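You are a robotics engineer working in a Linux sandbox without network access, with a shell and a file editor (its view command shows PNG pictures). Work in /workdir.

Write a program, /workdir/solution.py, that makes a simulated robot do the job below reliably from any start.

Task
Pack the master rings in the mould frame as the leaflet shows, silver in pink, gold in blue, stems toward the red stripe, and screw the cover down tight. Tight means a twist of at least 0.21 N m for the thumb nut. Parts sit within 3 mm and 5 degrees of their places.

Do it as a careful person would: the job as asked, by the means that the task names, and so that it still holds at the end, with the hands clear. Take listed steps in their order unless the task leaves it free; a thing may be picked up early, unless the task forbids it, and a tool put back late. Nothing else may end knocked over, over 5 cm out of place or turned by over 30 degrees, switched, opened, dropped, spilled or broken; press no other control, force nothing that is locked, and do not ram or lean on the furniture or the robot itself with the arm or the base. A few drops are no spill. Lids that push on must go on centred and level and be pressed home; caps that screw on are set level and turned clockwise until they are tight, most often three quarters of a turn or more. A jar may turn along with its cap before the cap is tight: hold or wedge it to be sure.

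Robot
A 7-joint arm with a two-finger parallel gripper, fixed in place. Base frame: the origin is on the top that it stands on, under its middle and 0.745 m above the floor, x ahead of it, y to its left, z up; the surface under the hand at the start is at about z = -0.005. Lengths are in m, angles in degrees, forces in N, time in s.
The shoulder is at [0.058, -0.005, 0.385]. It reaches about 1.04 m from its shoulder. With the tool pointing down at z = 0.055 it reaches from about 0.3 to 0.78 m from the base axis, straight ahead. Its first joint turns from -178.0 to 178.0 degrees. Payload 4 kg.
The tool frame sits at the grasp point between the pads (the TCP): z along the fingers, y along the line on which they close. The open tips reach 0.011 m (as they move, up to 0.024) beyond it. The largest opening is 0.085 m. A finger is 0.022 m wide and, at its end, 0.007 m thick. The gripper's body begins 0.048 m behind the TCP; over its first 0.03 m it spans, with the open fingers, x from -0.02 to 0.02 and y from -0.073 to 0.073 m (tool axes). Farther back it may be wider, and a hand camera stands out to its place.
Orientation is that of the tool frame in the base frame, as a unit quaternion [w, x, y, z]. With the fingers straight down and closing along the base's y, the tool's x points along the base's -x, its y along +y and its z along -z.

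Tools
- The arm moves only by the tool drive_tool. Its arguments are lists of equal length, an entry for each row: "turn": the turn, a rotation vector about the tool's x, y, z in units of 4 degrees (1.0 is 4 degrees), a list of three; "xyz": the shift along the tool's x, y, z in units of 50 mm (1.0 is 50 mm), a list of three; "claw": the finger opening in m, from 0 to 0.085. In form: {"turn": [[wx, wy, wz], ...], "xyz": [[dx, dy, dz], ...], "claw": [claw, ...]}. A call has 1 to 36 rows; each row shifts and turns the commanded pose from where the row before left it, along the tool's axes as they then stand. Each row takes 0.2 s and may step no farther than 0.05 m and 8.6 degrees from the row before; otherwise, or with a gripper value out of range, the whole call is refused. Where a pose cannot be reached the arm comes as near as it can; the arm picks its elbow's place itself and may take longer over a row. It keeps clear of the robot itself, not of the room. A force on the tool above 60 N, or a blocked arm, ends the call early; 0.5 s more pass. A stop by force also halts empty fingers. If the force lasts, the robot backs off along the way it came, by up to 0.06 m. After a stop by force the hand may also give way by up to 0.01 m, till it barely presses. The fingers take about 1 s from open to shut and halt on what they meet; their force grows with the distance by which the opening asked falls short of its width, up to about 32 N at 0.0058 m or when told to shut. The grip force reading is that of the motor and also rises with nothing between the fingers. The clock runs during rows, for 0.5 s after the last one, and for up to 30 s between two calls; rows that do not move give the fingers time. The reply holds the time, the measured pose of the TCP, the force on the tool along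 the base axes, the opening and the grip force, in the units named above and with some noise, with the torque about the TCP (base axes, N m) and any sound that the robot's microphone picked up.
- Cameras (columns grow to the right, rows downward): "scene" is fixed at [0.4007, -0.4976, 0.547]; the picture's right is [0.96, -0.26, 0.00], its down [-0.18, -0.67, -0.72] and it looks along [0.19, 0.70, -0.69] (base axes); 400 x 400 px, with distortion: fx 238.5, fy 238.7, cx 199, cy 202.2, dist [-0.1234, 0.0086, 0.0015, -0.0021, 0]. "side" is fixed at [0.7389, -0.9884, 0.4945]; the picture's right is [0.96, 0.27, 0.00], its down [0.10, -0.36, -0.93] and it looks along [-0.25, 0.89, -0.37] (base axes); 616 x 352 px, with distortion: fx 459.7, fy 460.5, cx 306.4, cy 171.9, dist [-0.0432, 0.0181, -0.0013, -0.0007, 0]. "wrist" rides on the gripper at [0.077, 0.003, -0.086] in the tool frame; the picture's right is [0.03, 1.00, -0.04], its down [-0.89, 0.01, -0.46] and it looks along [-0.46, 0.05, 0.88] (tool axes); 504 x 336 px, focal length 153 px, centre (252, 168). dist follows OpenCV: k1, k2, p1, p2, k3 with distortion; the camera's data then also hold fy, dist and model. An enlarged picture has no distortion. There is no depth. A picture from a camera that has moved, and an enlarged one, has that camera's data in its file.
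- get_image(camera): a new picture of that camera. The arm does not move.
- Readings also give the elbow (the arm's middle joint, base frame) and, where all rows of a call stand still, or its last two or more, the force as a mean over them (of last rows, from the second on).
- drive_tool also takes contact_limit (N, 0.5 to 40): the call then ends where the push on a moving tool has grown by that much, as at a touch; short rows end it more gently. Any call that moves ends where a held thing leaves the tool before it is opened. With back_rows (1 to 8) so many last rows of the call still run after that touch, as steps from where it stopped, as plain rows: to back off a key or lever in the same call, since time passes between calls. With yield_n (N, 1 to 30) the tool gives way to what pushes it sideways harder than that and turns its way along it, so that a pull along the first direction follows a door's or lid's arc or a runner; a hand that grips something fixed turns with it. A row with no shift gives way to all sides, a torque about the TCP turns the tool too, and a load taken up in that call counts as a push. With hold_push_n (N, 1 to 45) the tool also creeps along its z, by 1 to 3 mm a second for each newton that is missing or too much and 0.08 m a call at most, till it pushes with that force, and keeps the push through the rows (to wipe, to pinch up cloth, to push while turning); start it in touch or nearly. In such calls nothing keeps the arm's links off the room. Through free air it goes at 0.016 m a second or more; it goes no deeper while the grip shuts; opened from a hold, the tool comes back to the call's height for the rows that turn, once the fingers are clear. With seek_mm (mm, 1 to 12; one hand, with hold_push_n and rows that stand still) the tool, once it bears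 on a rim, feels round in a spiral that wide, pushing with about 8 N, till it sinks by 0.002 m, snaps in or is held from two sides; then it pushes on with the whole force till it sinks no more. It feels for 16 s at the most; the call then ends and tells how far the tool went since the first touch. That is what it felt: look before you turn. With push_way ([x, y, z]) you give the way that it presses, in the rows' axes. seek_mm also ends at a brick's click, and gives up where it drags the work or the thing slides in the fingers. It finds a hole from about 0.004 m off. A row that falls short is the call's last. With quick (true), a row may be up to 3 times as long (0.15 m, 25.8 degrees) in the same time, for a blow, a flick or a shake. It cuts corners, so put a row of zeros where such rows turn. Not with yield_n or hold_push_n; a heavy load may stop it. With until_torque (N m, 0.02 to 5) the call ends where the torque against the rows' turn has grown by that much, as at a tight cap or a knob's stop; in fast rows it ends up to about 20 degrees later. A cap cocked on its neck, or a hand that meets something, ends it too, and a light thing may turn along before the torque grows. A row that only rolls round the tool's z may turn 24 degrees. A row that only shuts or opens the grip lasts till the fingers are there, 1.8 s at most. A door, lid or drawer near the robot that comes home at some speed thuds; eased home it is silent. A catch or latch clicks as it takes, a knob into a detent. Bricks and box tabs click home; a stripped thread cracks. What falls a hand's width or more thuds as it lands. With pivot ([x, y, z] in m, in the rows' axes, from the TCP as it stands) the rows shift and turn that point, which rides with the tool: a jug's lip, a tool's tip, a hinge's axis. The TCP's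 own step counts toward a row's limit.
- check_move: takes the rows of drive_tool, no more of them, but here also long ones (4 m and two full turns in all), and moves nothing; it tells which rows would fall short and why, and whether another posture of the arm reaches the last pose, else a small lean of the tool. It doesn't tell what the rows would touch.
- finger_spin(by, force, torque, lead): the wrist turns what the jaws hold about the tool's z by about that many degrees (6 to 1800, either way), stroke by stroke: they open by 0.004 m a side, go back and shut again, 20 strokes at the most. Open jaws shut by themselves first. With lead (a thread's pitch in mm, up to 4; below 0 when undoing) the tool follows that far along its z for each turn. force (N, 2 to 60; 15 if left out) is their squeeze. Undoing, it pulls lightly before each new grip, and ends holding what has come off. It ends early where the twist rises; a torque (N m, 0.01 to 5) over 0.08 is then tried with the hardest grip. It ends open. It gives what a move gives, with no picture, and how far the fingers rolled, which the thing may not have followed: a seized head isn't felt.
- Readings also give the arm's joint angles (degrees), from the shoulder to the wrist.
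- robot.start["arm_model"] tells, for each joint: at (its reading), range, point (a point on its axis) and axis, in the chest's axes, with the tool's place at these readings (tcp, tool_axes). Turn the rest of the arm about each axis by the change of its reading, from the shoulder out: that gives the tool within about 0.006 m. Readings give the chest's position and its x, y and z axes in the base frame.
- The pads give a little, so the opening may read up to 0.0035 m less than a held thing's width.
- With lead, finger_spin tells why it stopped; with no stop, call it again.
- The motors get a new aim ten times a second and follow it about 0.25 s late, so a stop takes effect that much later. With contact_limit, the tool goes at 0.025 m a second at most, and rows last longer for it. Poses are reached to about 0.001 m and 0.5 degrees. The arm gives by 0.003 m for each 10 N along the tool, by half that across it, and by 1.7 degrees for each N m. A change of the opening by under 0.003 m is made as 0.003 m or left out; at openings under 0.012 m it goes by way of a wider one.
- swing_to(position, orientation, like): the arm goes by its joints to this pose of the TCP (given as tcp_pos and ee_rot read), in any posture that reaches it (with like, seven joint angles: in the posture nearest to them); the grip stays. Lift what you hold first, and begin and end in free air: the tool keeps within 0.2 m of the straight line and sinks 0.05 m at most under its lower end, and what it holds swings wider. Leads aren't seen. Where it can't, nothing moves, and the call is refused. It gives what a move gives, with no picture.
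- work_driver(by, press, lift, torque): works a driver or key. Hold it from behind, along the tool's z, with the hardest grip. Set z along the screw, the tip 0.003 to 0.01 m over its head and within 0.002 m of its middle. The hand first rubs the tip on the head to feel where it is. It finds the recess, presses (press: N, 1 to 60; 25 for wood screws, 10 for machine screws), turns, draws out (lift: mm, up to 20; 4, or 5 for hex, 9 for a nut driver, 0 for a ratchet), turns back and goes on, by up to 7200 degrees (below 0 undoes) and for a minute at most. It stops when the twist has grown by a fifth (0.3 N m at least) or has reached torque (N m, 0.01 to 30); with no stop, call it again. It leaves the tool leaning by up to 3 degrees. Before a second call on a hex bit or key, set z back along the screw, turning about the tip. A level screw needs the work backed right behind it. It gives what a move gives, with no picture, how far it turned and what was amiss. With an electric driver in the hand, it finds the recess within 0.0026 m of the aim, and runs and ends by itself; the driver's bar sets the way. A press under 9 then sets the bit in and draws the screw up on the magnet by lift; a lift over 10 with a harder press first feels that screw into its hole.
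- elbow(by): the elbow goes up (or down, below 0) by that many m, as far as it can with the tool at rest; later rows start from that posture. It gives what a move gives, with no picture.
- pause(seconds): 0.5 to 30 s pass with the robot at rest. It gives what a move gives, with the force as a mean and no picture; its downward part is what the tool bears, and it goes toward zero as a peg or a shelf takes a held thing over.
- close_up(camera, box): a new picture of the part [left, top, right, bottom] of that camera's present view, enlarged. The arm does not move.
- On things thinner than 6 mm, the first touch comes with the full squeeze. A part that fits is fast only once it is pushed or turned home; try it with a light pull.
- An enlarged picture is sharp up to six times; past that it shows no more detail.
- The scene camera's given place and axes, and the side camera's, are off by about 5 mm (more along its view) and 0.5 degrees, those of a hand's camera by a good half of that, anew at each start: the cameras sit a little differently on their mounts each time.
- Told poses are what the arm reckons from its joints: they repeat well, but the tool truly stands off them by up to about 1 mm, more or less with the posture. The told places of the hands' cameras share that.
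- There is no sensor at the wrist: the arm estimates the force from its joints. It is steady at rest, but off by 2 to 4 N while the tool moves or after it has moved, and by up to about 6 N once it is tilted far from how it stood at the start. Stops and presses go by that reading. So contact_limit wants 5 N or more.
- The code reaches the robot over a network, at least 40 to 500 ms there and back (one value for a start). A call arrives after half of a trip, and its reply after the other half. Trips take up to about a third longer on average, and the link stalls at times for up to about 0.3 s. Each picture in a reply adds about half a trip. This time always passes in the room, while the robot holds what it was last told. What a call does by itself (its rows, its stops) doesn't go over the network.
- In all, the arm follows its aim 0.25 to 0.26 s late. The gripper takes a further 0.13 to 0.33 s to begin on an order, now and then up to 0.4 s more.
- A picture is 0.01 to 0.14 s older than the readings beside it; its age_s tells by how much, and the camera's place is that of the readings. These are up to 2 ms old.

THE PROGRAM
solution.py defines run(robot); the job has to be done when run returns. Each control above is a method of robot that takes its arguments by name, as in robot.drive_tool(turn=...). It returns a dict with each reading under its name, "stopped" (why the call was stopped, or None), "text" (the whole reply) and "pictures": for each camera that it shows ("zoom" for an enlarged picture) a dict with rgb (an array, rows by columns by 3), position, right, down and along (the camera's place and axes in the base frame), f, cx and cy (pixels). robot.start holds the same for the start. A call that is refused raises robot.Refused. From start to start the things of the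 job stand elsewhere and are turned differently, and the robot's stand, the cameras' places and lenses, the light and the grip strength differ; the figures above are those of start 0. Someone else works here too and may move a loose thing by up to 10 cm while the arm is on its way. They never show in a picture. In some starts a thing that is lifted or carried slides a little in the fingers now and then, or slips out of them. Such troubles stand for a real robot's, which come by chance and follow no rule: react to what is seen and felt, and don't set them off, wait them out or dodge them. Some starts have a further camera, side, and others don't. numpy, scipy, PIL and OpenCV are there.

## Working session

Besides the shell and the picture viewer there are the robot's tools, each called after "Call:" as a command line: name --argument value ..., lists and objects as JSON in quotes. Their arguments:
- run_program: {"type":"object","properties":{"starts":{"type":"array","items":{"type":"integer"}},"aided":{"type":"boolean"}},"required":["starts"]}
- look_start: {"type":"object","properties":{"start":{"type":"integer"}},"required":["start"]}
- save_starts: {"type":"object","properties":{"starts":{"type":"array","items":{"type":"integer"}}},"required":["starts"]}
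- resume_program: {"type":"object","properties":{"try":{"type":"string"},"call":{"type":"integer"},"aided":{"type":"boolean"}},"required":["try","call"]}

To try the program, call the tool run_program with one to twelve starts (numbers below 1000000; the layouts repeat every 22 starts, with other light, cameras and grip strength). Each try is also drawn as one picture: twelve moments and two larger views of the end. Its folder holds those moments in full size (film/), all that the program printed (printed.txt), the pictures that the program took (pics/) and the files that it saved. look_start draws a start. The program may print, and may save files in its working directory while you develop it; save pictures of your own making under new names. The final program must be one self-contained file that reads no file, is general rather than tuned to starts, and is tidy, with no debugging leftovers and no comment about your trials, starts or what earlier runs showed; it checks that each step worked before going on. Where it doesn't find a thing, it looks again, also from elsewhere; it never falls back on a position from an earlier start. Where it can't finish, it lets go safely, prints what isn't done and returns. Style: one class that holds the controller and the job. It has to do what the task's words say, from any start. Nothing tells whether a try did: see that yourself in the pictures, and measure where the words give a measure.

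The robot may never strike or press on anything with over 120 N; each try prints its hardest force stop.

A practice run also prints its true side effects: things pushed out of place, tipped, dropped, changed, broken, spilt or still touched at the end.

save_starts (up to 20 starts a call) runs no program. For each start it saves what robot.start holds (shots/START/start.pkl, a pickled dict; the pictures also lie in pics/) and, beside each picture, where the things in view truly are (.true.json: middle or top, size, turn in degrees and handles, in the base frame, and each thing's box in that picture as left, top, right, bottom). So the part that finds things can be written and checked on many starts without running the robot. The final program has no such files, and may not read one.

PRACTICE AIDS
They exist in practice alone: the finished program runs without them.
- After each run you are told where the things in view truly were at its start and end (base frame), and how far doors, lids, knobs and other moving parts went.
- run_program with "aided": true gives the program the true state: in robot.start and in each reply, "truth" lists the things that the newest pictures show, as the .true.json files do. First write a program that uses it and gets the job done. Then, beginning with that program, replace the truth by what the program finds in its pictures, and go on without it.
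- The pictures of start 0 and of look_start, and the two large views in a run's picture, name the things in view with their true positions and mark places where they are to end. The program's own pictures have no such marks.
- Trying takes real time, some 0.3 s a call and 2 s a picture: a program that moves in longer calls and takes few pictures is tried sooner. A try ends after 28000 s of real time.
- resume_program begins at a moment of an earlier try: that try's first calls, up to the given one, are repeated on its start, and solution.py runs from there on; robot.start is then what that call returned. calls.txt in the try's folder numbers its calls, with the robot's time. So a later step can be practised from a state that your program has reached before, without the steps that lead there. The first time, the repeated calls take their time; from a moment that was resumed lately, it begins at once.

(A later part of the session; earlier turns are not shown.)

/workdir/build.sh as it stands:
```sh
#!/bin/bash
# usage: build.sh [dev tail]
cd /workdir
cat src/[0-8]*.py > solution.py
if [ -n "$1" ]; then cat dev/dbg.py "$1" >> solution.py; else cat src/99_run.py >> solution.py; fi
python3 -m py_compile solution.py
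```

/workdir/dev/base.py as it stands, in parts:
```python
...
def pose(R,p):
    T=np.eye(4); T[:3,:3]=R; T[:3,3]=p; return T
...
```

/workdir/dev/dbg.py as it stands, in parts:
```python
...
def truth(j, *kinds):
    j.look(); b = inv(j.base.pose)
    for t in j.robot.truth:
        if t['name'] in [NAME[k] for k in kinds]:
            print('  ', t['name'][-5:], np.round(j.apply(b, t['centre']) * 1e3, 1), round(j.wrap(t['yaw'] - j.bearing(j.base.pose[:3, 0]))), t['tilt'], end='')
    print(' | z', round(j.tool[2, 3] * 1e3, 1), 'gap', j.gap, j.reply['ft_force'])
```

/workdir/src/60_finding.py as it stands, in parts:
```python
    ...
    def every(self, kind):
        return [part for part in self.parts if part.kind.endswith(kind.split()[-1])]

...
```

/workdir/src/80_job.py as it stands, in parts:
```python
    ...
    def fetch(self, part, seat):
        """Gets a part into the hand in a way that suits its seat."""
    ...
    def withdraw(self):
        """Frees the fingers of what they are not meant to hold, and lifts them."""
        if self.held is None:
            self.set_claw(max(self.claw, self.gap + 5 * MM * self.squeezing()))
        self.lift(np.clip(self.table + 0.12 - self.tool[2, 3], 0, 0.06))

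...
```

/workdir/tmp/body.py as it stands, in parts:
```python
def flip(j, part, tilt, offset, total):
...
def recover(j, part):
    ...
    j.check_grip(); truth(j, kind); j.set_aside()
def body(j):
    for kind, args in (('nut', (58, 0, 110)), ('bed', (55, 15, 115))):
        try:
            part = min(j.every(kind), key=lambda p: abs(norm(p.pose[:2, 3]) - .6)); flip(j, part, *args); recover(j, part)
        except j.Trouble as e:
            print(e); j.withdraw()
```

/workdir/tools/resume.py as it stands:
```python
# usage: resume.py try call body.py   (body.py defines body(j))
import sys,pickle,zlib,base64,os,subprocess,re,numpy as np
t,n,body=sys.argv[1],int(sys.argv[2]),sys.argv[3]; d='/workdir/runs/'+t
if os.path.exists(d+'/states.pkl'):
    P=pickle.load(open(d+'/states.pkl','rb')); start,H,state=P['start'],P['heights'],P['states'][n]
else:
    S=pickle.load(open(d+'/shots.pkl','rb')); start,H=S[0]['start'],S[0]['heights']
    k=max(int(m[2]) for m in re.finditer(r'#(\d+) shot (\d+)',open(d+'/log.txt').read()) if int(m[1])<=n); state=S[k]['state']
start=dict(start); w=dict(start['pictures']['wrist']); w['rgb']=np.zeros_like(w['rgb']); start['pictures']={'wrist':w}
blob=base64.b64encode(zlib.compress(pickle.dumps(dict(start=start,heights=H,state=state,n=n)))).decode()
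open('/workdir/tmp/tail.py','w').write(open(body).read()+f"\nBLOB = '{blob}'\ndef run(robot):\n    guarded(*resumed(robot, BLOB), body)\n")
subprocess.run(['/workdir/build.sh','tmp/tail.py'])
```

```bash
cd /workdir && cat src/50_survey.py src/60_finding.py
```

```text
    # -------------------------------------------------------------- survey

    def rise(self):
        """Takes the hand straight up and in, over whatever may stand on the table."""
        up = self.above(self.tool, max(0, 0.44 - self.tool[2, 3]))
        wrist = self.wrist(up) * (1, 1, 0)
        near = self.shift(*wrist * (0.37 / norm(wrist) - 1)) @ up
        self.follow(self.between(self.tool, up) + self.between(up, near))
        self.lookout(self.bearing(wrist), 0.42, 0.56, 0, 0)

    def lookout(self, heading, radius, height, tilt, roll):
        """Takes the camera to a point of an arc high above the table."""
        pose = (self.shift(*self.polar(heading, radius, height)) @ self.attitude(heading, tilt, roll)
                @ self.shift(*-self.mount[:3, 3]))
        joints = self.posture(pose)
        self.arrive(pose, self.move(pose) if joints is None else self.swing(joints))

    def polar(self, heading, radius, height):
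        return SHOULDER * (1, 1, 0) + self.apply(self.turn(Z, heading), (radius, 0, height))

    def sweep(self, headings, tilt, distance, roll=0):
        """Looks from the arc over a band of the table. Returns wide and enlarged views."""
        wide, close = [], []
        for index, heading in enumerate(headings):
            self.lookout(heading, *((0.48, 0.56), (0.45, 0.53))[index % 2], tilt, roll)
            wide.append(self.look())
            for toward in (heading, 1.45 * heading) if abs(heading) > 45 else (heading,):
                close.append(self.look(self.around(self.polar(toward, distance, 0), 0.22)))
        return wide, close

    def surface_points(self, views, tilt):
        """For each view, the points in space on which its neighbours agree."""
        lens, (width, height) = views[0], views[0].size
        pixels = np.dstack(np.meshgrid(np.arange(width), np.arange(height))).reshape(-1, 2)
        rays = np.column_stack([(pixels - lens.centre) / lens.f, np.ones(len(pixels))])
        free = self.visible(lens, self.apply(self.eye(lens), 0.2 * rays), self.blockers(lens))
        free = ndimage.binary_erosion(free.reshape(height, width), iterations=5)
        matrix = np.array([[lens.f, 0, lens.centre[0]], [0, lens.f, lens.centre[1]], [0, 0, 1]])
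        greys = [view.tone.mean(axis=2) for view in views]
        details = [(grey - cv2.GaussianBlur(grey, (0, 0), 3)) * free for grey in greys]
        nearness = np.arange(0.9, 4.5, 0.035)
        for index, (view, detail) in enumerate(zip(views, details)):
            eye = self.eye(view)
            normal = self.attitude(self.bearing(eye[:3, 3] - SHOULDER), tilt, 0)[:3, 2] @ eye[:3, :3]
            power = cv2.blur(detail ** 2, (7, 7)) + np.float32(0.6 * view.noise) ** 2
            scores = np.zeros((len(nearness), height, width), np.float32)
            for other in sorted(range(len(views)), key=lambda other: abs(other - index))[1:5]:
                step = inv(self.eye(views[other])) @ eye
                for score, near in zip(scores, nearness):
                    mapping = step[:3, :3] + np.outer(step[:3, 3], normal) * near
                    seen = cv2.warpPerspective(
                        details[other], matrix @ mapping @ inv(matrix), (width, height),
                        flags=cv2.INTER_LINEAR | cv2.WARP_INVERSE_MAP)
                    score += np.maximum(0, 2 * cv2.blur(seen * detail, (7, 7))
                                        / (power + cv2.blur(seen ** 2, (7, 7)))) ** 2
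            best, top = scores.argmax(axis=0), scores.max(axis=0)
            for level, score in enumerate(scores):
                score[np.abs(best - level) < 7] = 0
            slope = np.hypot(*np.gradient(greys[index]))
            sure = ((top > 1.4) & (scores.max(axis=0) < 0.7 * top)
                    & (slope > 0.6 * ndimage.maximum_filter(slope, 11))
                    & (slope > view.noise)).ravel()
            depths = 1 / (nearness[best.ravel()[sure]] * (rays[sure] @ normal))
            yield self.apply(eye, rays[sure] * depths[:, None])

    def relief(self, sweeps):
        """The height of what the sweeps show over each cell of the grid, or -1 for nothing."""
        votes, hit = np.zeros(CELLS, np.uint8), np.zeros(CELLS, bool)
        bounds = np.column_stack([CORNER, CORNER + CELL * np.array(CELLS)])
        for points in itertools.chain(*(self.surface_points(*sweep) for sweep in sweeps)):
            counts = np.histogramdd(points, CELLS, bounds)[0]
            hit |= counts > 0
            votes += ndimage.uniform_filter(counts, 3) * 27 > 2.5
        levels = CORNER[2] + CELL * (np.arange(CELLS[2]) + 0.5)
        return np.where(hit & (votes > 1), levels, -1.0).max(axis=2)

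    @staticmethod
    def grid():
        """The middles of the cells of the room's plan."""
        return CORNER[:2] + CELL * (np.moveaxis(np.indices(CELLS[:2]), 0, -1) + 0.5)

    def footprint(self, boxes):
        """How far each cell of the room's plan lies outside the boxes, seen from above."""
        least = np.full(CELLS[:2], np.inf)
        for inverse, half in boxes:
            level = np.full(CELLS[:2], inv(inverse)[2, 3])
            beyond = np.abs(self.apply(inverse, np.dstack([self.grid(), level]))) - half
            least = np.minimum(least, norm(np.maximum(beyond, 0), axis=2))
        return least

    def map_room(self, height):
        """Works out the distance to all that is over this high and is not the job's own."""
        stand, *_ = boxes = self.scenery()
        own = (self.footprint(boxes) < 0.025) & (self.heights < self.table + 0.075)
        self.heights[own | (self.footprint([stand]) < 0.05)] = -1
        seen = self.heights > -1
        outline = cv2.convexHull(np.argwhere(seen.T).astype(np.int32))
        inside = ndimage.maximum_filter(cv2.fillConvexPoly(seen.astype(np.uint8), outline, 1), 3)
        nearest = tuple(ndimage.distance_transform_edt(~seen, return_indices=True)[1])
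        # A bare wall shows no depth: expect one behind the outermost raised things.
        wall = ((inside == 0) & (ndimage.maximum_filter(self.heights, 7)[nearest] > 0.03)
                & (norm(self.grid() - SHOULDER[:2], axis=2) > 0.57))
        tall = np.where(self.heights > self.table + height, self.heights, -1)
        tall = np.where(wall, 1.0, ndimage.grey_closing(tall, 3))
        levels = CORNER[2] + CELL * np.arange(CELLS[2])
        self.field = ndimage.distance_transform_edt(tall[..., None] < levels, CELL)

    def survey(self, roll):
        """Looks over the whole table. Returns the wide views by sweeps, and enlarged views."""
        self.rise()
        near, near_close = self.sweep(np.linspace(68, -65, 10), 0, 0.33, roll)
        far, far_close = self.sweep(np.linspace(-65, 68, 14), 36, 0.73, roll)
        return [(near, 0), (far, 36)], near_close + far_close

    def level(self, kind):
        """The height at which the top of a waiting part is expected."""
        return self.table + RAISED.get(kind, SIZE[kind][2]) * self.unit

    def candidates(self, kind, views, height):
        """The poses at which views seem to show a kind of part, the likeliest first."""
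        hits = []
        for view in views:
            middle = np.linalg.solve(self.homography(view, (0, 0), height, 1), [*view.size / 2, 1])
            hits += self.detect(view, kind, np.r_[middle[:2] / middle[2], height], 0.3, most=4)
        groups = []
        for score, pose in sorted(hits, key=lambda hit: -hit[0]):
            if score < 0.5 or self.room(pose[None, :3, 3])[0] < 0.008:
                continue
            for scores, first in groups:
                if self.difference(first, pose)[0] < 0.015 + 0.2 * self.extent(kind):
                    scores.append(score)
                    break
            else:
                groups.append(([score], pose))
        groups.sort(key=lambda group: -np.dot((group[0] + [0.4, 0.4])[:3], (2, 1, 1)))
        return [pose for _, pose in groups if norm(pose[:2, 3] - SHOULDER[:2]) < 1.0]

    # ------------------------------------------------------------- finding

    def vantage(self, part, attitudes, unlike, distance=0.2, spread=0.42):
        """A tool pose from which a part is seen well, and differently than from other poses."""
        target, boxes, load = part.pose[:3, 3], self.scenery(), self.load()
        if attitudes is None:
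            attitudes = [self.attitude(self.bearing(target - SHOULDER), tilt, roll)
                         for tilt in (-15, 0, 15, 30, 45, 60) for roll in range(-135, 136, 45)]
        others = [target - (tool @ self.mount)[:3, 3] for tool in unlike]
        rays = itertools.product((0.1, -0.2, -0.45), (0, 0.45, -0.45), (1,))
        options = []
        for attitude, ray, times in itertools.product(attitudes, rays, (1, 1.3, 1.7, 2.2)):
            sight, tool = attitude[:3, :3] @ ray / norm(ray), attitude.copy()
            tool[:3, 3] = target - sight * distance * times - attitude[:3, :3] @ self.mount[:3, 3]
            apart = [norm(sight - other / norm(other)) for other in others]
            options.append((2 * times + 8 * (1 + sight[2]) + self.difference(self.tool, tool)[1] / 150
                            + 20 * max(0, spread - min(apart, default=spread)), tool))

        def drawbacks(tool):
            strain = self.strain(tool)
            if np.isinf(strain):
                return strain
            view = self.foresee(tool)
            eye = self.eye(view)[:3, 3]
            model = np.vstack(self.edges(part.kind, self.apply(inv(part.pose), eye) / self.unit))
            seen = self.visible(view, self.apply(part.pose, model[:, :3] * self.unit),
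                                self.blockers(view, part))
            screened = self.room(np.linspace(eye, target, 30)[:-3]).min() < 0.015
            low = max(0, self.table + 0.1 - tool[2, 3])
            return (strain + 8 * (1 - seen.mean()) + 5 * screened + 500 * low
                    + 3 * self.risk(tool, self.gap, boxes, [load], 20 * MM))

        return self.cheapest(options, drawbacks, 30)

    def face(self, part, attitudes=None, unlike=(), **wishes):
        """Goes to a vantage on a part. Tells whether one could be reached."""
        for _ in range(3):
            tool = self.vantage(part, attitudes, unlike, **wishes)
            if tool is None or self.try_travel(tool):
                return tool is not None
            unlike = [*unlike, tool]
        return False

    def sight(self, part, radius):
        """Looks for a part within radius of its pose. Returns a view and a pose, or None."""
        centre, kind = part.pose[:3, 3], part.kind
        view = self.look(self.around(centre, radius + self.extent(kind)))

        def fitted(pose, freedom, reaches, bonus):
            pose = self.fit([(view, pose)], kind, freedom, part, reaches)
            return self.likeness(view, kind, pose, part) + bonus, pose

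        def ranked():
            return sorted(hits, key=lambda hit: -hit[0])

        if kind == "lying pin":
            hits = self.detect(view, kind, centre, radius, part, most=5)
            return next(((view, self.nearest_turn(kind, self.landed(view, pose, part), part.pose))
                         for score, pose in hits if score > 0.6), None)
        hits = [fitted(part.pose, (3, 3, part.seat is None, 0, 0, 3), (6, 4, 3, 2), 0.03)]
        if hits[0][0] < 0.9:
            hits += self.detect(view, kind, centre, radius, part, most=5)
        if ranked()[0][0] < 0.9 and part.fallen:
            for (_, pose), (x, y) in itertools.product(hits[:4], LEANS):
                hits.append(fitted(pose @ self.motion((0, 0, 0, x, y, 0)), (9,) * 6,
                                   (12, 8, 6, 4, 3, 2), -0.1))
        for score, pose in ranked():
            colour = self.rubber_colour(view, pose) if kind in RUBBER else part.colour
            if score > 0.6 and part.colour in (None, colour) and not self.taken(part, view, pose):
                part.colour = colour
                return view, self.nearest_turn(kind, pose, part.pose)
        return None

    def landed(self, view, pose, part):
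        """Moves a part along its line of sight to where it rests on something."""
        eye, height = self.eye(view)[:3, 3], SIZE[part.kind][2] * self.unit
        levels = self.table + height + np.linspace(0.03, 0, 61)
        tops = eye + np.outer((levels - eye[2]) / (pose[2, 3] - eye[2]), pose[:3, 3] - eye)
        borne = self.distances(tops - height * Z, self.scenery([part])) < 0
        return self.shift(*next(iter(tops[borne]), tops[-1]) - pose[:3, 3]) @ pose

    def turns(self, kind, pose):
        """The poses in which a part has the same outline."""
        step = 15 if kind in ROUND else 360 if kind in KEYED else 180
        return [pose @ self.turn(Z, yaw) for yaw in range(0, 360, step)]

    def nearest_turn(self, kind, pose, other):
        return min(self.turns(kind, pose), key=lambda turn: self.difference(turn, other)[1])

    def off_sight(self, view, pose, part):
        """How far a part is from the line of sight to a pose."""
        eye = self.eye(view)[:3, 3]
        ray = (pose[:3, 3] - eye) / norm(pose[:3, 3] - eye)
        return norm(np.cross(part.pose[:3, 3] - eye, ray))

    def taken(self, part, view, pose):
        """Whether what a view shows at a pose is a known twin of the part."""
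        return any(other is not part and self.off_sight(view, pose, other) < 0.012
                   for other in self.every("pad" if part.kind == "upturned bed" else part.kind))

    def relocate(self, part, pose):
        """Notes a part's new pose; the parts of the mould go along with each other."""
        part.pose = pose
        for other in self.parts:
            if other.seat is not None and part.seat is not None:
                other.pose = pose @ inv(part.seat) @ other.seat

    def measure(self, part, sightings):
        """Works out a part's pose from several sightings. Tells whether they agree."""
        if part.kind == "lying pin":
            part.pose = sightings[-1][1]
            return self.off_sight(*sightings[0], part) < 6 * MM
        tilt = 9 * any(pose[2, 2] < 0.9999 for _, pose in sightings)
        freedom = (9, 9, 9 * (part.seat is None), tilt, tilt, 9)
        self.relocate(part, self.fit(sightings, part.kind, freedom, part, reaches=()))
        return all(self.off_sight(*sighting, part) < 1.8 * MM for sighting in sightings)

    def inspect(self, part, radius):
        """Looks at a part from two sides and measures it. Tells whether it is there."""
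        sightings, tools = [], [self.tool]
        while len(sightings) < 2 and len(tools) < 3 + len(sightings):
            if not self.face(part, None, tools, distance=max(0.2, 2 * (radius + self.extent(part.kind)))):
                return False
            tools.append(self.tool)
            sighting = self.sight(part, radius)
            if sighting:
                sightings.append(sighting)
                self.relocate(part, sighting[1])
                radius = 0.02
        if len(sightings) < 2 or not self.measure(part, sightings):
            return False
        if part.kind == "ring":
            part.warmth = np.mean([self.tint(view, "ring", part.pose) @ (1, -1) for view, _ in sightings])
        height = SIZE[part.kind][2] * self.unit * max(0, part.pose[2, 2])
        return -3 * MM < part.pose[2, 3] - height - self.table < 0.06

    @staticmethod
    def new_part(kind, pose):
        return SimpleNamespace(kind=kind, pose=pose, origin=pose, seat=None, fallen=False,
                               colour=None, warmth=0.0, misses=[])

    def find_base(self, views):
        """Finds the base, and measures the parts' scale and the camera's mounting on it."""
        for pose in self.candidates("base", views, self.level("base"))[:3]:
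            base, sightings = self.new_part("base", pose), []
            heading = self.bearing(pose[:3, 3] - SHOULDER)
            for roll, distance in ((0, 0.42), (-120, 0.24), (-120, 0.18), (-40, 0.18), (-40, 0.3),
                                   (40, 0.18), (40, 0.18), (120, 0.18), (120, 0.24)):
                attitudes = [self.attitude(heading, tilt, roll) for tilt in (0, 10)]
                lately = [self.tool_in(view) for view, _ in sightings[-3:]]
                if not self.face(base, attitudes, lately, distance=distance, spread=0.8):
                    continue
                view = self.look(self.around(base.pose[:3, 3], 0.125 if sightings else 0.2))
                hits = [hit for rise in (-0.035, 0, 0.035) for hit in self.detect(
                    view, "base", base.pose[:3, 3] + Z * rise * distance, 0.12)]
                score, seeming = max(hits, key=lambda hit: hit[0], default=(0, None))
                if score > 0.6:
                    if norm((seeming - base.pose)[:2, 3]) > 0.025:
                        sightings = []
                    sightings.append((view, seeming))
                    base.pose = self.above(seeming, pose[2, 3] - seeming[2, 3])
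            if len(sightings) > 5 and self.calibrate(base, sightings):
                base.seat, self.base = np.eye(4), base
                self.parts.append(base)
                return
            self.unit, self.correction = MM, np.eye(4)
        raise self.Trouble("the base is not to be seen")

    def calibrate(self, base, sightings):
        def agreed():
            return np.median([self.likeness(view, "base", base.pose) for view, _ in sightings]) > 0.6

        base.pose = self.fit(sightings, "base", (20, 20, 20, 0, 0, 9), calibrate=True)
        if not agreed():
            return False
        sightings = [(view, base.pose) for view, _ in sightings]
        felt = self.above(base.pose, self.probe(base.pose))
        base.pose = self.fit(sightings, "base", (9, 9, 0, 0, 0, 9), pose=felt, calibrate=True)
        self.table = base.pose[2, 3] - SIZE["base"][2] * self.unit
        return agreed()

    def probe(self, pose, home=False):
        """Feels for a face with the shut fingers, and returns its height over pose.

        With home, a face that stands high is pressed and rubbed in circles till it sinks in.
        """
        boxes, options = self.scenery(self.every("ring") + self.every("pad") + self.every("bed")), []
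        for yaw, tilt in itertools.product(range(0, 360, 90), range(-20, 21, 4)):
            tool = pose @ self.attitude(yaw, tilt, 0) @ self.shift(0, 0, -self.tip(0))
            tool = self.above(tool, 0.011 * np.sin(np.radians(abs(tilt))))
            options.append((abs(tilt) / 2 + self.difference(self.tool, tool)[1] / 200, tool))
        tool = self.cheapest(options, lambda tool: self.effort(self.above(tool, 4 * MM), 0, boxes, 0.05))
        if tool is None:
            raise self.Trouble("the mould is out of reach")
        self.travel(self.above(tool, 0.04))
        self.set_claw(0)
        self.feel(self.above(tool, 0.012), 5 * MM, 12)
        heights = [np.inf]
        for attempt in range(5):
            self.feel(self.above(tool, -0.012), 1 * MM, 6)
            self.rest()
            heights.append(self.tool[2, 3] - tool[2, 3])
            if heights[-1] < SEATED if home else abs(heights[-1] - heights[-2]) < 0.5 * MM:
                break
            if home and 0 < attempt < 4:
                self.follow([self.tool] * 3, hold_push_n=12, seek_mm=5)
            self.lift(4 * MM)
        self.lift(0.04)
        return heights[-1] if home else np.mean(heights[-2:])

    def gather(self, kind, poses, radius):
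        """Inspects poses until no part of a kind lacks."""
        for pose in poses:
            part = self.new_part(kind, pose)
            free = kind in ROUND or not any(
                self.lies_on(part, other) for other in self.parts if other.kind not in ROUND)
            if len(self.every(kind)) < STOCK[kind] and free and self.inspect(part, radius):
                self.parts.append(part)

    def lies_on(self, part, other, margin=0.0):
        """Whether a part's middle is within the outline of another."""
        offset = np.abs(self.apply(inv(other.pose), part.pose[:3, 3]))[:2]
        return part is not other and np.all(offset < np.multiply(SIZE[other.kind][:2], self.unit / 2) + margin)

    def every(self, kind):
        return [part for part in self.parts if part.kind.endswith(kind.split()[-1])]

    def search(self, roll):
        """Surveys the table, and inspects what may be the things that still lack."""
        sweeps, views = self.survey(roll)
        if self.base is None:
            self.heights = self.relief(sweeps)
            self.map_room(0.08)
            self.find_base(views)
            self.heights = self.relief(sweeps)
        for kind, count in STOCK.items():
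            if kind != "pin" and len(self.every(kind)) < count:
                self.gather(kind, self.candidates(kind, views, self.level(kind))[:count + 3], 0.03)
        for block in self.every("block"):
            middle = self.shift(*block.pose[:2, 3], self.level("pin"))
            self.gather("pin", [middle] * 4, self.extent("block"))
            if len(self.every("pin")) < 2:
                self.parts = [part for part in self.parts if part is not block]

    def take_stock(self):
        """Finds the base and all the parts, looking again from elsewhere for any that lack."""
        for roll in (0, 25, -25, 0):
            try:
                self.search(roll)
            except self.Trouble:
                self.lift(0.03)
            lacking = [kind for kind, count in STOCK.items() if len(self.every(kind)) < count]
            if not lacking:
                break
        else:
            raise self.Trouble("not found: " + ", ".join(lacking))
        silver, gold = sorted(self.every("ring"), key=lambda ring: ring.warmth)
        silver.colour, gold.colour = "silver", "gold"
        for part in self.every("ring") + self.every("pad"):
            x, y, height = np.divide(SIZE[part.kind], (2, 2, 1)) * self.unit
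            self.rests.append(self.box(part.pose, (-x, -y, self.table - part.pose[2, 3]), (x, y, -height)))
        self.map_room(0.03)
```

```bash
cd /workdir && cat src/70_handling.py
```

```text
    # ------------------------------------------------------------ handling

    def hold(self, part, yaw, tilt, depth, offset=0.0, skew=0.0):
        """A way to hold a part: the tool's pose on it, and the width between the fingers.

        offset moves the fingers along the part; by skew the part turns as they close.
        """
        kind = part.kind.split()[-1]
        widths = {"frame": 2 * WINDOW_X - WINDOW[0], "cover": KNOB,
                  "ring": STEM_WIDTH if offset else SIZE["ring"][0]}
        width = self.unit * widths.get(kind, SIZE[kind][int(yaw % 180 == 0)])
        pose, tip = self.attitude(yaw, tilt, 0), self.tip(width)
        face = self.apply(pose, self.shell((-0.011, 0, tip - 0.038), (0.011, 0, tip), MM))
        top = face[:, 2].min() + depth * MM
        pose[:3, 3] = *-face[face[:, 2] < top, :2].mean(axis=0), -top
        pose = self.shift(0, offset * self.unit, KNOB_HEIGHT * self.unit * (kind == "cover")) @ pose
        righted, size = np.eye(4), np.multiply(SIZE[part.kind], self.unit)
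        if part.kind == "tumbled nut":
            axis = part.pose[:3, 2]
            top = part.pose[:3, 3] + (Z - axis) * HEAD_HEIGHT / 2 * self.unit
            pose = inv(part.pose) @ self.shift(*top) @ self.turn(Z, self.bearing(axis) - 90) @ pose
            righted = self.turn(Z, self.bearing(pose[:3, 1]))
        elif part.kind == "lying pin":
            righted = self.shift(*size * (0, np.sign(offset), -1) / 2) @ self.turn(X, -90 * np.sign(offset))
        elif part.kind == "upturned bed":
            righted = self.above(self.turn(X, 180), -size[2])
        spare = (8 if kind == "ring" else 12) * MM + 0.03 * np.sin(np.radians(abs(skew)))
        return SimpleNamespace(kind=kind, pose=self.turn(Z, skew) @ pose, grip=inv(pose) @ righted,
                               width=width, opening=np.clip(width + spare, 0.0125, OPEN),
                               depth=depth * MM, side=(yaw, offset))

    @staticmethod
    def slack(kind):
        """How far the fingers open to let go. Wider round a ring, they would wedge in the frame."""
        return (1.8 if kind == "ring" else 4.5) * MM

    def effort(self, tool, gap, boxes, rise):
        """A cost for working at a pose and coming down to it from a height."""
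        cost = self.strain(tool)
        if np.isfinite(cost):
            cost = max(cost, self.strain(self.above(tool, rise))) + self.risk(tool, gap, boxes)
        return cost

    def best_turn(self, kind, seat, grip, width, boxes):
        """Of the ways round that a part may take its seat, the easiest, and its cost."""
        def tool(turn):
            return self.above(self.base.pose @ turn, ENTRY[kind][1] * self.unit) @ inv(grip)

        def twist(turn):
            outward = self.wrist(tool(turn))
            return (1 - outward @ tool(turn)[:3, 0] / norm(outward)) / 2

        def effort(turn):
            return self.effort(tool(turn), width + self.slack(kind), boxes, 0.06)

        best = self.cheapest([(twist(turn), turn) for turn in self.turns(kind, seat)], effort)
        return best, np.inf if best is None else effort(best)

    @staticmethod
    def styles(part, direct):
        """The arguments of hold, with their costs, for seating a part directly or for shifting it."""
        kind = "upturned nut" if part.pose[2, 2] < -0.98 else part.kind
        handling, skews = HANDLING[kind], (0,)
        sides = [(abs(offset) / 20, yaw, offset) for yaw in handling.yaws for offset in handling.offsets]
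        if kind in ("bed", "pad") and not direct:
            sides, skews = sides + [(5, 0, 0), (5, 180, 0)], (0, 8, -8, 15, -15)
        if kind == "ring":
            sides += [(12, yaw, -24) for yaw in handling.yaws]
            sides += [] if direct else [(4, yaw, 0) for yaw in (55, 125, 235, 305)]
        for (cost, yaw, offset), skew, tilt in itertools.product(sides, skews, range(-40, 66, 5)):
            if kind == "upturned bed" and offset * tilt * (180 - yaw) > 0:
                continue
            if not direct or abs(tilt) <= handling.tilt:
                depth = handling.depth + min(abs(tilt) / 20, 1.5)
                if kind in RUBBER and not direct:
                    depth = 9.0
                if kind == "ring" and offset:
                    depth = 5.0
                yield cost + max(tilt / 10, -tilt / 6) + abs(skew) / 4, (yaw, tilt, depth, offset, skew)

    def choose_hold(self, part, seat):
        """The best hold on a part, and whether it serves to put the part into its seat."""
        here, there = self.scenery(), self.scenery([part])

        def seating(hold):
            return self.best_turn(hold.kind, seat, hold.grip, hold.width, there)[1]

        def effort(option):
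            hold = self.hold(part, *option[0])
            upright_tilt = self.bearing((-hold.grip[2, 2], hold.grip[0, 2]))
            cost = (self.effort(part.pose @ hold.pose, hold.opening, here, 0.04)
                    + 8 * part.misses.count(hold.side) + max(0, upright_tilt - 75, -60 - upright_tilt) / 3)
            return cost + seating(hold) if option[1] and cost < 120 else cost

        options, detour, direct = [], 0, sorted(self.styles(part, True))
        if seat is not None and direct:
            options += [(cost, (style, True)) for cost, style in direct]
            detour = 10 + min(20, *(seating(self.hold(part, *style)) for _, style in direct[:10]))
        if "pin" not in part.kind:
            options += [(cost + detour, (style, False)) for cost, style in self.styles(part, False)]
        option = self.cheapest(options, effort, 120)
        if option is None:
            raise self.Trouble(f"the {part.kind} cannot be reached")
        return self.hold(part, *option[0]), option[1]

    def close_in(self, part, hover):
        """Comes to a tool pose given in a part's frame, measuring the part on the way.

        Views in the hand's last attitude come first, since they share the arm's errors.
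        A plate in the hand may hide the mould from near by; then the far view has to do.
        """
        expected, tool, near = part.pose, part.pose @ hover, None
        far = (self.face(part, [tool], [tool], distance=0.13 + self.extent(part.kind))
               and self.sight(part, 0.015))
        if far:
            self.relocate(part, far[1])
            near = self.try_travel(part.pose @ hover) and self.sight(part, 0.015)
        if near and self.measure(part, [far, near]):
            self.relocate(part, self.fit([near], part.kind, (1, 1, 0, 0, 0, 0.2), part, pose=part.pose))
        elif near or not far or self.held is None or self.held.kind not in ("frame", "cover"):
            self.relocate(part, expected)
            if not self.inspect(part, 0.015):
                self.relocate(part, expected)
                raise self.Trouble(f"the {part.kind} is not where it was")
        distance, angle = self.difference(expected, part.pose)
        if distance > 8 * MM or angle > 9:
            raise self.Trouble(f"the {part.kind} has moved")
        distance, angle = self.difference(self.tool, part.pose @ hover)
        if distance > 6 * MM or angle > 6:
            self.travel(part.pose @ hover)

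    def pick(self, part, hold):
        """Takes a part and lifts it clear."""
        self.set_claw(hold.opening)
        self.close_in(part, inv(part.pose) @ self.above(part.pose @ hold.pose, hold.depth + 0.022))
        tool = part.pose @ hold.pose
        self.settle(self.above(tool, hold.depth + 2 * MM), 0.4 * MM)
        part.misses.append(hold.side)
        touched = self.feel(tool, 3 * MM)
        if self.difference(self.tool, tool)[0] > 2 * MM:
            raise self.Trouble(f"the fingers do not get round the {part.kind}")
        if (part.kind in SUNK and not touched and not self.lies_on(part, self.base)
                and self.difference(self.tool, tool)[0] > 0.4 * MM):
            self.settle(tool, 0.25 * MM)
        self.set_claw(hold.width - 3.5 * MM if part.kind in RUBBER else 0)
        if abs(self.gap - hold.width) > 4 * MM or not self.squeezing():
            raise self.Trouble(f"the fingers missed the {part.kind}")
        part.kind, part.fallen, part.misses = hold.kind, False, []
        part.pose = part.origin = tool @ hold.grip
        self.held, self.grip, self.width = part, hold.grip.copy(), hold.width
        self.grip[::2, 3] = (inv(self.tool) @ part.pose)[::2, 3]
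        for x in {"frame": (-50, -25, 0, 25, 50), "bed": (0,)}.get(part.kind, ()):
            self.vacated.append(self.apply(part.pose, X * x * self.unit)[:2])
        self.lift(0.035)

    def check_grip(self):
        """Measures how the held part sits in the fingers.

        One view cannot tell a shift from a slide down, and the latter is far likelier.
        A pin that is seen from its side shows too little.
        """
        part, kind = self.held, self.held.kind
        eye = (inv(self.grip) @ self.mount)[:3, 3]
        if kind == "pin" and eye[2] < norm(eye) / 2:
            return
        model = f"held {kind}" if kind in ("pin", "ring") else kind
        points = self.apply(self.tool, self.load())
        view = self.look(np.vstack([points + 8 * MM, points - 8 * MM, points - 0.012 * Z]))
        tool = self.tool_in(view)
        pinch = self.apply(tool, Z * (self.tip(self.gap) - HANDLING[kind].depth * MM / 2))
        pinch = self.shift(*pinch) @ self.attitude(self.bearing(tool[:3, 1]) + 90, 0, 0)
        freedom = (0.25, 0.4, 1.5, 0.3, 1.5, 0.3 if kind in ROUND else 1)
        known = tool @ self.grip

        def fitted(slide):
            slid = pinch @ self.motion((slide[0], 0, slide[1], 0, slide[2], 0)) @ inv(pinch) @ known
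            return self.fit([(view, slid)], model, freedom, part, (6, 4, 3, 2), pivot=pinch)

        slides = [(np.abs(slide) @ (0.04, 0.01, 0.006) + 0.08 * any(slide), slide) for slide in SLIDES]
        slide = self.cheapest(slides, lambda slide: 1 - self.likeness(view, model, fitted(slide), part), 0.5)
        if slide is not None:
            pose = fitted(slide)
            self.grip = inv(tool) @ self.above(pose, min(0, known[2, 3] - pose[2, 3]))

    def release(self):
        """Lets the held part go where it is, and lifts the fingers clear."""
        part, self.held = self.held, None
        part.pose = self.tool @ self.grip
        self.set_claw(max(self.gap, self.width - 0.3 * MM) + self.slack(part.kind))
        self.lift(0.035)

    def place(self, seat):
        """Puts the held part into its seat, which is given in the base's frame."""
        part, kind = self.held, self.held.kind
        host = self.every("frame")[0] if kind in SUNK else self.base
        entry, release = np.multiply(ENTRY[kind], self.unit)
        self.check_grip()
        seat, _ = self.best_turn(kind, seat, self.grip, self.width, self.scenery())
        if seat is None:
            raise self.Trouble(f"the seat of the {kind} is out of reach")
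        self.close_in(host, self.above(inv(host.seat) @ seat, entry + 0.015) @ inv(self.grip))
        for distance, direction in NUDGES:
            self.check_grip()
            tool = self.base.pose @ seat @ inv(self.grip)
            tool[:3, 3] += self.turn(Z, self.bearing(tool[:3, 1]) + direction)[:3, 1] * distance * MM
            self.settle(self.above(tool, entry + 1.5 * MM))
            touched = self.feel(self.above(tool, -5 * MM), 2 * MM)
            if touched and -3.5 * MM < self.tool[2, 3] - tool[2, 3] < release:
                self.release()
                part.pose = self.base.pose @ seat
                return
            self.move(self.above(tool, entry + 6 * MM), 5 * MM)
        raise self.Trouble(f"the {kind} does not go in")

    def clearing(self):
        """A pose for the held part where a larger one lay and it is easy to take, or None.

        If the hand cannot turn it right way up, it is stood on edge so that it tips that way.
        """
        kind, boxes, options = self.held.kind, self.scenery(), []
        upright, load = self.hold(self.held, 90, 0, HANDLING[kind].depth), self.apply(inv(self.grip), self.load())
        leans = (0, 25, -25, 50, -50, 70, -70, 90, -90) if self.grip[2, 2] > -0.8 and kind in TOPPLED else (0,)
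        for spot, yaw, lean in itertools.product(self.vacated, ANY_WAY, leans):
            pose = self.shift(*spot, 0) @ self.turn(Z, yaw) @ self.turn(self.grip[1, :3], lean)
            pose[2, 3] = self.table - self.apply(pose, load)[:, 2].min()
            points = self.apply(pose, load)
            space = min(self.distances(points, boxes).min(), self.room(points).min())
            options.append((self.difference(self.tool @ self.grip, pose)[1] / 180 + (lean / 30) ** 2
                            + 30 * max(0, 1 - space / 0.025) ** 2, pose))

        def effort(pose):
            cost = self.effort(self.above(pose, 3 * MM) @ inv(self.grip), self.gap + 6 * MM, boxes, 0.05)
            level = self.resting(pose, kind, 0)
            return cost if cost > 30 else cost + min(
                self.effort(level @ turn @ upright.pose, upright.opening, boxes, 0.05)
                for turn in (np.eye(4), self.turn(Z, 180)))

        return self.cheapest(options, effort, 30)

    def resting(self, pose, kind, floor):
        """Where a part lies flat under a pose, on something that is floor mm high."""
        height = self.table + (floor + SIZE[kind][2]) * self.unit
        return self.shift(*pose[:2, 3], height) @ self.turn(Z, self.bearing(pose[:3, 0]))

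    def set_aside(self):
        """Puts the held part down on a free spot, or else where it was taken from."""
        part, pose = self.held, self.clearing()
        pose = part.origin if pose is None else pose
        tool = pose @ inv(self.grip)
        self.travel(self.above(tool, 0.04))
        self.settle(self.above(tool, 0.015))
        lowest = self.apply(tool, self.skin(self.gap)[0])[:, 2].min()
        self.feel(self.above(tool, max(0.5 * MM, self.table + MM - lowest)), 3 * MM)
        self.release()
        part.pose, part.fallen = pose, pose[2, 2] < 0.99

    # ------------------------------------------------------------ screwing

    def stroke_plan(self, nut):
        """The holds, STROKE_STEP apart, of the longest clear stroke on a nut."""
        boxes, best = self.scenery([nut]), []
        home = self.above(nut.pose, -self.thread_left(nut))
        heading = self.bearing(nut.pose[:3, 3] - SHOULDER) - self.bearing(nut.pose[:3, 0])
        for tilt in (0, -8, 8, -15, 15):
            run = []
            for yaw in np.arange(132, -133, -STROKE_STEP):
                hold = self.hold(nut, heading + yaw, tilt, HANDLING["nut"].depth)
                clear = self.effort(home @ hold.pose, hold.opening, boxes, 0.04) < 2.5
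                run = run + [hold] if clear else []
                best = max(best, run, key=len)
            if len(best) > 9:
                break
        if len(best) < 7:
            raise self.Trouble("there is no room to turn the nut")
        return best

    def thread_left(self, nut):
        """How far a nut is above the cover."""
        return nut.pose[2, 3] - SIZE["nut"][2] * self.unit - self.every("cover")[0].pose[2, 3]

    def twists(self, poses):
        """The twist readings at rest after each small turn along the poses."""
        readings = []
        for start, end in zip(poses, poses[1:]):
            for pose in self.between(start, end, degrees=3):
                self.follow([pose])
                readings.append(self.reply["moment"][2])
        return readings

    def stroke(self, nut, holds, sense=1, test=False):
        """Turns a nut through holds, and goes back open. Tells whether the nut resisted.

        A test measures the twist against that of the same turns with open fingers.
        """
        lead = sense * PITCH * self.unit * STROKE_STEP / 360
        sinks = np.minimum(lead * np.arange(len(holds)), max(0, self.thread_left(nut)))
        poses = [self.above(nut.pose, -sink) @ hold.pose for sink, hold in zip(sinks, holds)]
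        if test:
            idle = np.mean(self.twists(poses[:3])[1:])
            self.set_claw(0)
            resisted = max(self.twists(poses[2:7])) - idle > TIGHT
        else:
            self.set_claw(0)
            resisted = bool(self.follow(poses[1:], until_torque=2 * TIGHT if sense > 0 else 1.0))
        self.set_claw(holds[0].width + 8 * MM)
        reached = np.argmin([self.difference(self.tool, pose)[1] for pose in poses])
        nut.pose = self.above(nut.pose, -sinks[reached])
        self.follow([nut.pose @ hold.pose for hold in [*holds[reached::-2], holds[0]]], quick=True)
        return resisted

    def straddle(self, nut, hold):
        """Brings the open fingers down beside a nut on its stud."""
        self.set_claw(hold.opening)
        self.close_in(nut, self.above(hold.pose, 0.03))
        self.settle(self.above(nut.pose @ hold.pose, hold.depth + 2 * MM), 0.3 * MM)
        self.feel(nut.pose @ hold.pose, 3 * MM)

    def tighten(self, nut):
        """Screws a nut down. Tells whether it has passed the test of its twist twice."""
        holds, passed = self.stroke_plan(nut), 0
        self.straddle(nut, holds[0])
        for _ in range(8 + int(3000 / STROKE_STEP / (len(holds) - 1))):
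            if self.stroke(nut, holds) or self.thread_left(nut) < 0.1 * MM:
                passed = passed + 1 if self.stroke(nut, holds, test=True) else 0
            if passed == 2:
                break
        self.lift(0.035)
        return passed == 2

    def unscrew(self, nut):
        """Turns a nut back till it is off the thread."""
        holds = self.stroke_plan(nut)[::-1]
        self.straddle(nut, holds[0])
        for _ in range(4 + int(3000 / STROKE_STEP / (len(holds) - 1))):
            if self.thread_left(nut) < (NUT_TRAVEL + PITCH) * self.unit:
                self.stroke(nut, holds, -1)
        self.lift(0.035)
```

```bash
cd /workdir && cat src/80_job.py src/99_run.py; cat dev/t_drop.py dev/t_full.py; python3 tools/resume.py 031_start47 367 tmp/body.py; grep -n -E '^#?36[4-9]' runs/031_start47/log.txt | cut -c1-200
```

```text
    # ------------------------------------------------------------- the job

    def find_again(self, part):
        """Looks for a part nearby and then everywhere. Tells whether it was found."""
        def found(kind, pose, radius):
            part.kind = kind
            self.relocate(part, pose)
            if self.inspect(part, radius):
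                if kind == "tumbled nut" and part.pose[2, 2] > 0.99:
                    part.kind, part.pose = "nut", self.shift(*part.pose[:3, 3])
                return True
            part.kind = known[0]
            self.relocate(part, known[1])
            return False

        known = part.kind, part.pose
        kinds = TOPPLED.get(part.kind.split()[-1], (part.kind,)) * (part.seat is None)
        ways = [(kind, self.resting(part.pose, kind, floor)) for floor in (0, 14, 30) for kind in kinds]
        if part.fallen:
            ways = ways + [known] + [(part.kind, part.origin)] * (part.kind == "pin")
        elif found(*known, 0.02) or found(*known, 0.13):
            return True
        else:
            ways, part.fallen = [known] + ways, part.seat is None
        if any(found(*way, radius) for radius in (0.05, 0.14) for way in ways):
            return True
        if self.held:
            self.set_aside()
        for roll in (0, 25):
            _, views = self.survey(roll)
            for kind, level in [(kind, pose[2, 3]) for kind, pose in ways[:2]]:
                poses = self.candidates(kind, views, level)[:4]
                if any(found(kind, self.above(pose, level - pose[2, 3]), 0.03) for pose in poses):
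                    return True
        return False

    def fetch(self, part, seat):
        """Gets a part into the hand in a way that suits its seat."""
        if part.kind == "nut" and seat is not None and self.at_seat(part, seat, 4 * MM, 0):
            self.unscrew(part)
        for other in self.every("nut"):
            if (other.seat is None and self.lies_on(other, part, 8 * MM)
                    and other.pose[2, 3] > part.pose[2, 3] + 8 * MM and self.find_again(other)):
                self.fetch(other, None)
        for _ in range(1 if seat is None else 3):
            hold, direct = self.choose_hold(part, seat)
            self.pick(part, hold)
            if direct:
                return
            self.set_aside()
            if part.fallen and not self.find_again(part):
                break
        if seat is not None:
            raise self.Trouble(f"the {part.kind} cannot be taken the right way")

    def at_seat(self, part, seat, distance, angle):
        """Whether a part is over or in its seat, within a distance and an angle."""
        step = inv(self.nearest_turn(part.kind, self.base.pose @ seat, part.pose)) @ part.pose
        return (part.kind in STOCK and norm(step[:2, 3]) < distance
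                and (part.kind in ROUND or abs(self.bearing(step[:3, 0])) < angle))

    def confirm(self, part, seat):
        """Checks that a part sits in its seat. Parts in the frame are pressed home for that."""
        if part.kind in SUNK:
            frame, goal = self.every("frame")[0], self.base.pose @ seat
            spots = (-4,) if part.kind == "ring" else (20, -20)
            heights = [self.probe(goal @ self.shift(0, y * self.unit, 0), True) for y in spots]
            sighting = self.face(frame, distance=0.17) and self.sight(frame, 0.015)
            if not sighting:
                if self.find_again(self.base):
                    self.probe(frame.pose, True)
                raise self.Trouble("the frame is not where it was")
            view, pose = sighting
            self.relocate(frame, pose)
            part.pose = self.fit([(view, self.base.pose @ seat)], part.kind, (1, 1, 0, 0, 0, 1.5), part)
            seated = (-2 * MM < min(heights) and max(heights) < SEATED + 0.4 * MM
                      and self.likeness(view, part.kind, part.pose, part) > 0.5)
        else:
            seated = (self.inspect(part, 0.01)
                      and abs(part.pose[2, 3] - (self.base.pose @ seat)[2, 3]) < 2 * MM)
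        if not seated or not self.at_seat(part, seat, 2.5 * MM, 4):
            raise self.Trouble(f"the {part.kind} does not sit in its place")
        measured = inv(self.base.pose) @ part.pose
        part.seat = measured if part.kind in SUNK else self.nearest_turn(part.kind, seat, measured)
        part.pose, part.fallen = self.base.pose @ part.seat, False

    def withdraw(self):
        """Frees the fingers of what they are not meant to hold, and lifts them."""
        if self.held is None:
            self.set_claw(max(self.claw, self.gap + 5 * MM * self.squeezing()))
        self.lift(np.clip(self.table + 0.12 - self.tool[2, 3], 0, 0.06))

    def install(self, part, seat):
        """Brings a part to its seat, trying again after mishaps."""
        trouble, confirmations = None, 0
        entrance = self.above(seat, NUT_TRAVEL * self.unit * (part.kind == "nut"))
        for attempt in range(ATTEMPTS):
            try:
                if attempt:
                    self.withdraw()
                    if self.held and (self.held is not part or attempt % 2 == 0):
                        self.set_aside()
                    if not (self.find_again(self.base) and (self.held or self.find_again(part))):
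                        break
                if self.held or confirmations == 2 or not self.at_seat(part, seat, 4 * MM, 8):
                    confirmations = 0
                    if self.held is None:
                        self.fetch(part, entrance)
                    self.place(entrance)
                firm = part.kind != "nut" or self.tighten(part)
                confirmations += 1
                self.confirm(part, seat)
                if not firm:
                    self.faults.append("a nut is down but does not show the full twist")
                return
            except self.Trouble as error:
                trouble = error
        raise trouble

    def assemble(self):
        self.take_stock()
        while self.steps:
            kind, colour, position = self.steps[0]
            part = next(part for part in self.every(kind) if part.seat is None and part.colour == colour)
            seat = self.shift(*np.multiply(position, self.unit))
            if kind == "ring":
                bed = min(self.every("bed"), key=lambda bed: self.difference(bed.seat, seat)[0])
                seat = bed.seat @ self.shift(0, RECESS_Y * self.unit, 0)
            self.install(part, seat)
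            self.steps.pop(0)

    def retire(self):
        """Puts down what the hand holds, and takes the hand clear."""
        for _ in range(3):
            try:
                self.withdraw()
                if self.held is None:
                    return
                self.set_aside()
            except (self.Trouble, self.robot.Refused) as error:
                print(f"While letting go: {error}.")

    def run(self):
        try:
            self.assemble()
        except (self.Trouble, self.robot.Refused) as error:
            names = [f"{colour or ''} {kind}".strip() for kind, colour, _ in self.steps]
            self.faults += [str(error), f"not in place: {', '.join(names)}"]
        self.retire()
        print(f"Not done: {'; '.join(self.faults)}." if self.faults
              else "The mould is packed, and both nuts are tight.")

def run(robot):
    Job(robot).run()

class Clumsy(Spy):
    CHANCE = dict(pin=.5, frame=.3, bed=.3, ring=.6, pad=.45, cover=.6, nut=.55)
    def __init__(s, robot):
        Spy.__init__(s, robot); s.busy = False; s.left = None; s.drops = {}; s.was = None
        s.rng = np.random.default_rng(int(abs(np.sum(robot.start['joint angles'])) * 100) + int(robot.start['pictures']['wrist']['rgb'].sum()) % 1000)
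    def __getattr__(s, name):
        plain = Spy.__getattr__(s, name)
        def call(**kw):
            j = s.job; names = [f.name for f in traceback.extract_stack()]
            if s.busy: return plain(**kw)
            if j.held is not s.was:
                s.was = j.held; s.left = None
                if j.held is not None and s.rng.random() < s.CHANCE[j.held.kind] * .3 ** s.drops.get(id(j.held), 0):
                    s.left = int(s.rng.integers(1, 16))
            if s.left is not None:
                s.left -= 1
                if s.left < 0 and name in ('drive_tool', 'swing_to') and 'release' not in names:
                    s.left = None; s.busy = True; part = j.held; s.drops[id(part)] = s.drops.get(id(part), 0) + 1
                    height = j.tool[2, 3] - j.table
                    amount = np.clip((height - (.12 if part.kind in ('frame', 'cover') else .07)) * 400, 0, 20)
                    turn = np.r_[s.rng.uniform(-1, 1, 2) * amount / 16, 0].tolist()
                    log(f'DBG DROP {part.kind} height {height*1e3:.0f} turn {np.multiply(turn, 16)}')
                    s.drive_tool(turn=[turn] * 4, xyz=[[0, 0, 0]] * 4, claw=[j.claw] * 4)
                    wide = min(.085, j.width + .008)
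                    s.drive_tool(turn=[[0, 0, 0]] * 2, xyz=[[0, 0, 0]] * 2, claw=[wide] * 2)
                    r = s.drive_tool(turn=[[-t for t in turn]] * 4, xyz=[[0, 0, 0]] * 4, claw=[wide] * 4)
                    s.busy = False
                    return r
            return plain(**kw)
        return call
def run(robot):
    spy = Clumsy(robot); j = spy.job = Job(spy)
    guarded(spy, j, Job.run)
def run(robot):
    spy = Spy(robot); j = spy.job = Job(spy)
    guarded(spy, j, Job.run)
449:#364 shot 114 assemble/install/confirm/inspect/sight/look
451:#365 t512.4 assemble/install/confirm/inspect/face/try_travel 4  [251.2  48.3 190.6] q [ 16  21   3 135  -2  39 -43] F [-0.9, 0.9, -0.6] M [-0.24, 0.06, -0.01] gap 22.1 0.1 
452:#366 shot 115 assemble/install/confirm/inspect/sight/look
457:#367 t514.2 assemble/install/fetch/pick/set_claw 2  [251.3  48.5 190.4] q [ 17  21   3 135  -2  39 -43] F [-0.9, 0.8, -0.6] M [-0.24, 0.06, -0.02] gap 56.8 0.0 
458:#368 t515.2 assemble/install/fetch/pick/close_in/face/try_travel 2  [251.2  48.5 190.4] q [ 17  21   3 135  -2  39 -43] F [-0.8, 0.9, -0.6] M [-0.24, 0.06, 0.0] gap 56.8 0.1 
459:#369 t517.4 assemble/install/fetch/pick/close_in/face/try_travel/swing 0  [463.8 128.8 151.3] q [ 19  40   2 102  -1  45 -23] F [-1.4, -2.5, 0.1] M [0.22, -0.1, -0.11] gap 56.8 0.0 
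```

Call:
resume_program --try "031_start47" --call 367 --aided true

```text
start 47: the program ran to its end; ended at 701 s after 129 calls; force stops 0; side effects: none; picture: runs/037_start47/film.png
truly, at the start (base frame, m): mould clamp base middle [0.351, 0.073, 0.025], turned -127.0 degrees; double mould frame middle [0.483, 0.301, 0.007], turned -130.0 degrees; cover plate middle [0.122, -0.146, 0.011], turned 28.0 degrees; guide pin middle [0.385, -0.161, 0.021], turned 63.0 degrees; rubber bed middle [0.718, 0.256, 0.003], turned 107.0 degrees; master ring middle [0.482, -0.023, 0.019], turned -151.0 degrees; rubber pad middle [0.745, 0.14, 0.013], turned -105.0 degrees; guide pin middle [0.357, -0.187, 0.021], turned -40.0 degrees; rubber bed middle [0.285, 0.244, 0.003], turned 159.0 degrees; master ring middle [0.534, 0.003, 0.019], turned -154.0 degrees; rubber pad middle [0.217, -0.255, 0.013], turned -135.0 degrees; thumb nut middle [0.431, -0.117, 0.005], turned 47.0 degrees; thumb nut middle [0.242, -0.324, 0.005], turned -16.0 degrees
truly, at the end (base frame, m): mould clamp base middle [0.351, 0.073, 0.025], turned -127.0 degrees; double mould frame middle [0.352, 0.073, 0.02], turned 53.0 degrees; cover plate middle [0.122, -0.146, 0.011], turned 28.0 degrees; guide pin middle [0.381, 0.051, 0.023], turned -34.0 degrees; rubber bed middle [0.452, 0.262, 0.003], turned 75.0 degrees; master ring middle [0.482, -0.023, 0.019], turned -151.0 degrees; rubber pad middle [0.745, 0.14, 0.013], turned -105.0 degrees; guide pin middle [0.322, 0.095, 0.023], turned 56.0 degrees; rubber bed middle [0.285, 0.244, 0.003], turned 159.0 degrees; master ring middle [0.534, 0.003, 0.019], turned -154.0 degrees; rubber pad middle [0.217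, -0.255, 0.013], turned -135.0 degrees; thumb nut middle [0.431, -0.117, 0.005], turned 47.0 degrees; thumb nut middle [0.242, -0.324, 0.005], turned -16.0 degrees; ring rest middle [0.514, -0.022, 0.009], turned -154.0 degrees; wooden block middle [0.745, 0.14, 0.004], turned -105.0 degrees; leaflet middle [0.614, -0.148, 0.125], turned -139.0 degrees
no hold
the hand did not arrive (it fell short)
   r bed [-197.   -21.2   -8. ] 140 180   r bed [ -95.1 -157.2   -8. ] -74 0 | z 118.3 gap 0.0484 [-0.5, 1.7, -0.9]
True upturned bed
   r bed [-197.   -21.2   -8. ] 140 180   r bed [ -95.1 -157.2   -8. ] -74 0 | z 108.6 gap 0.0484 [-1.2, -0.9, 1.1]
   r bed [-222.3  -67.    26. ] -157 0   r bed [ -95.1 -157.2   -8. ] -74 0 | z 62.0 gap 0.0423 [-1.6, -0.6, 0.5]
real 134 cpu 5 MB 212
```

```bash
cd /workdir && python3 - <<'E'
s=open('tmp/body.py').read()
s=s[:s.index('def body')]+'''def body(j):
    part = min(j.every('nut'), key=lambda p: abs(norm(p.pose[:2, 3]) - .6))
    j.fetch(part, None); truth(j, 'nut')
    for args in ((50, 0, 110),):
        try:
            flip(j, part, *args); recover(j, part)
        except j.Trouble as e:
            print(e); j.withdraw()
'''
open('tmp/body.py','w').write(s)
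E
python3 tools/resume.py 031_start47 367 tmp/body.py
```

```text
(no output)
```

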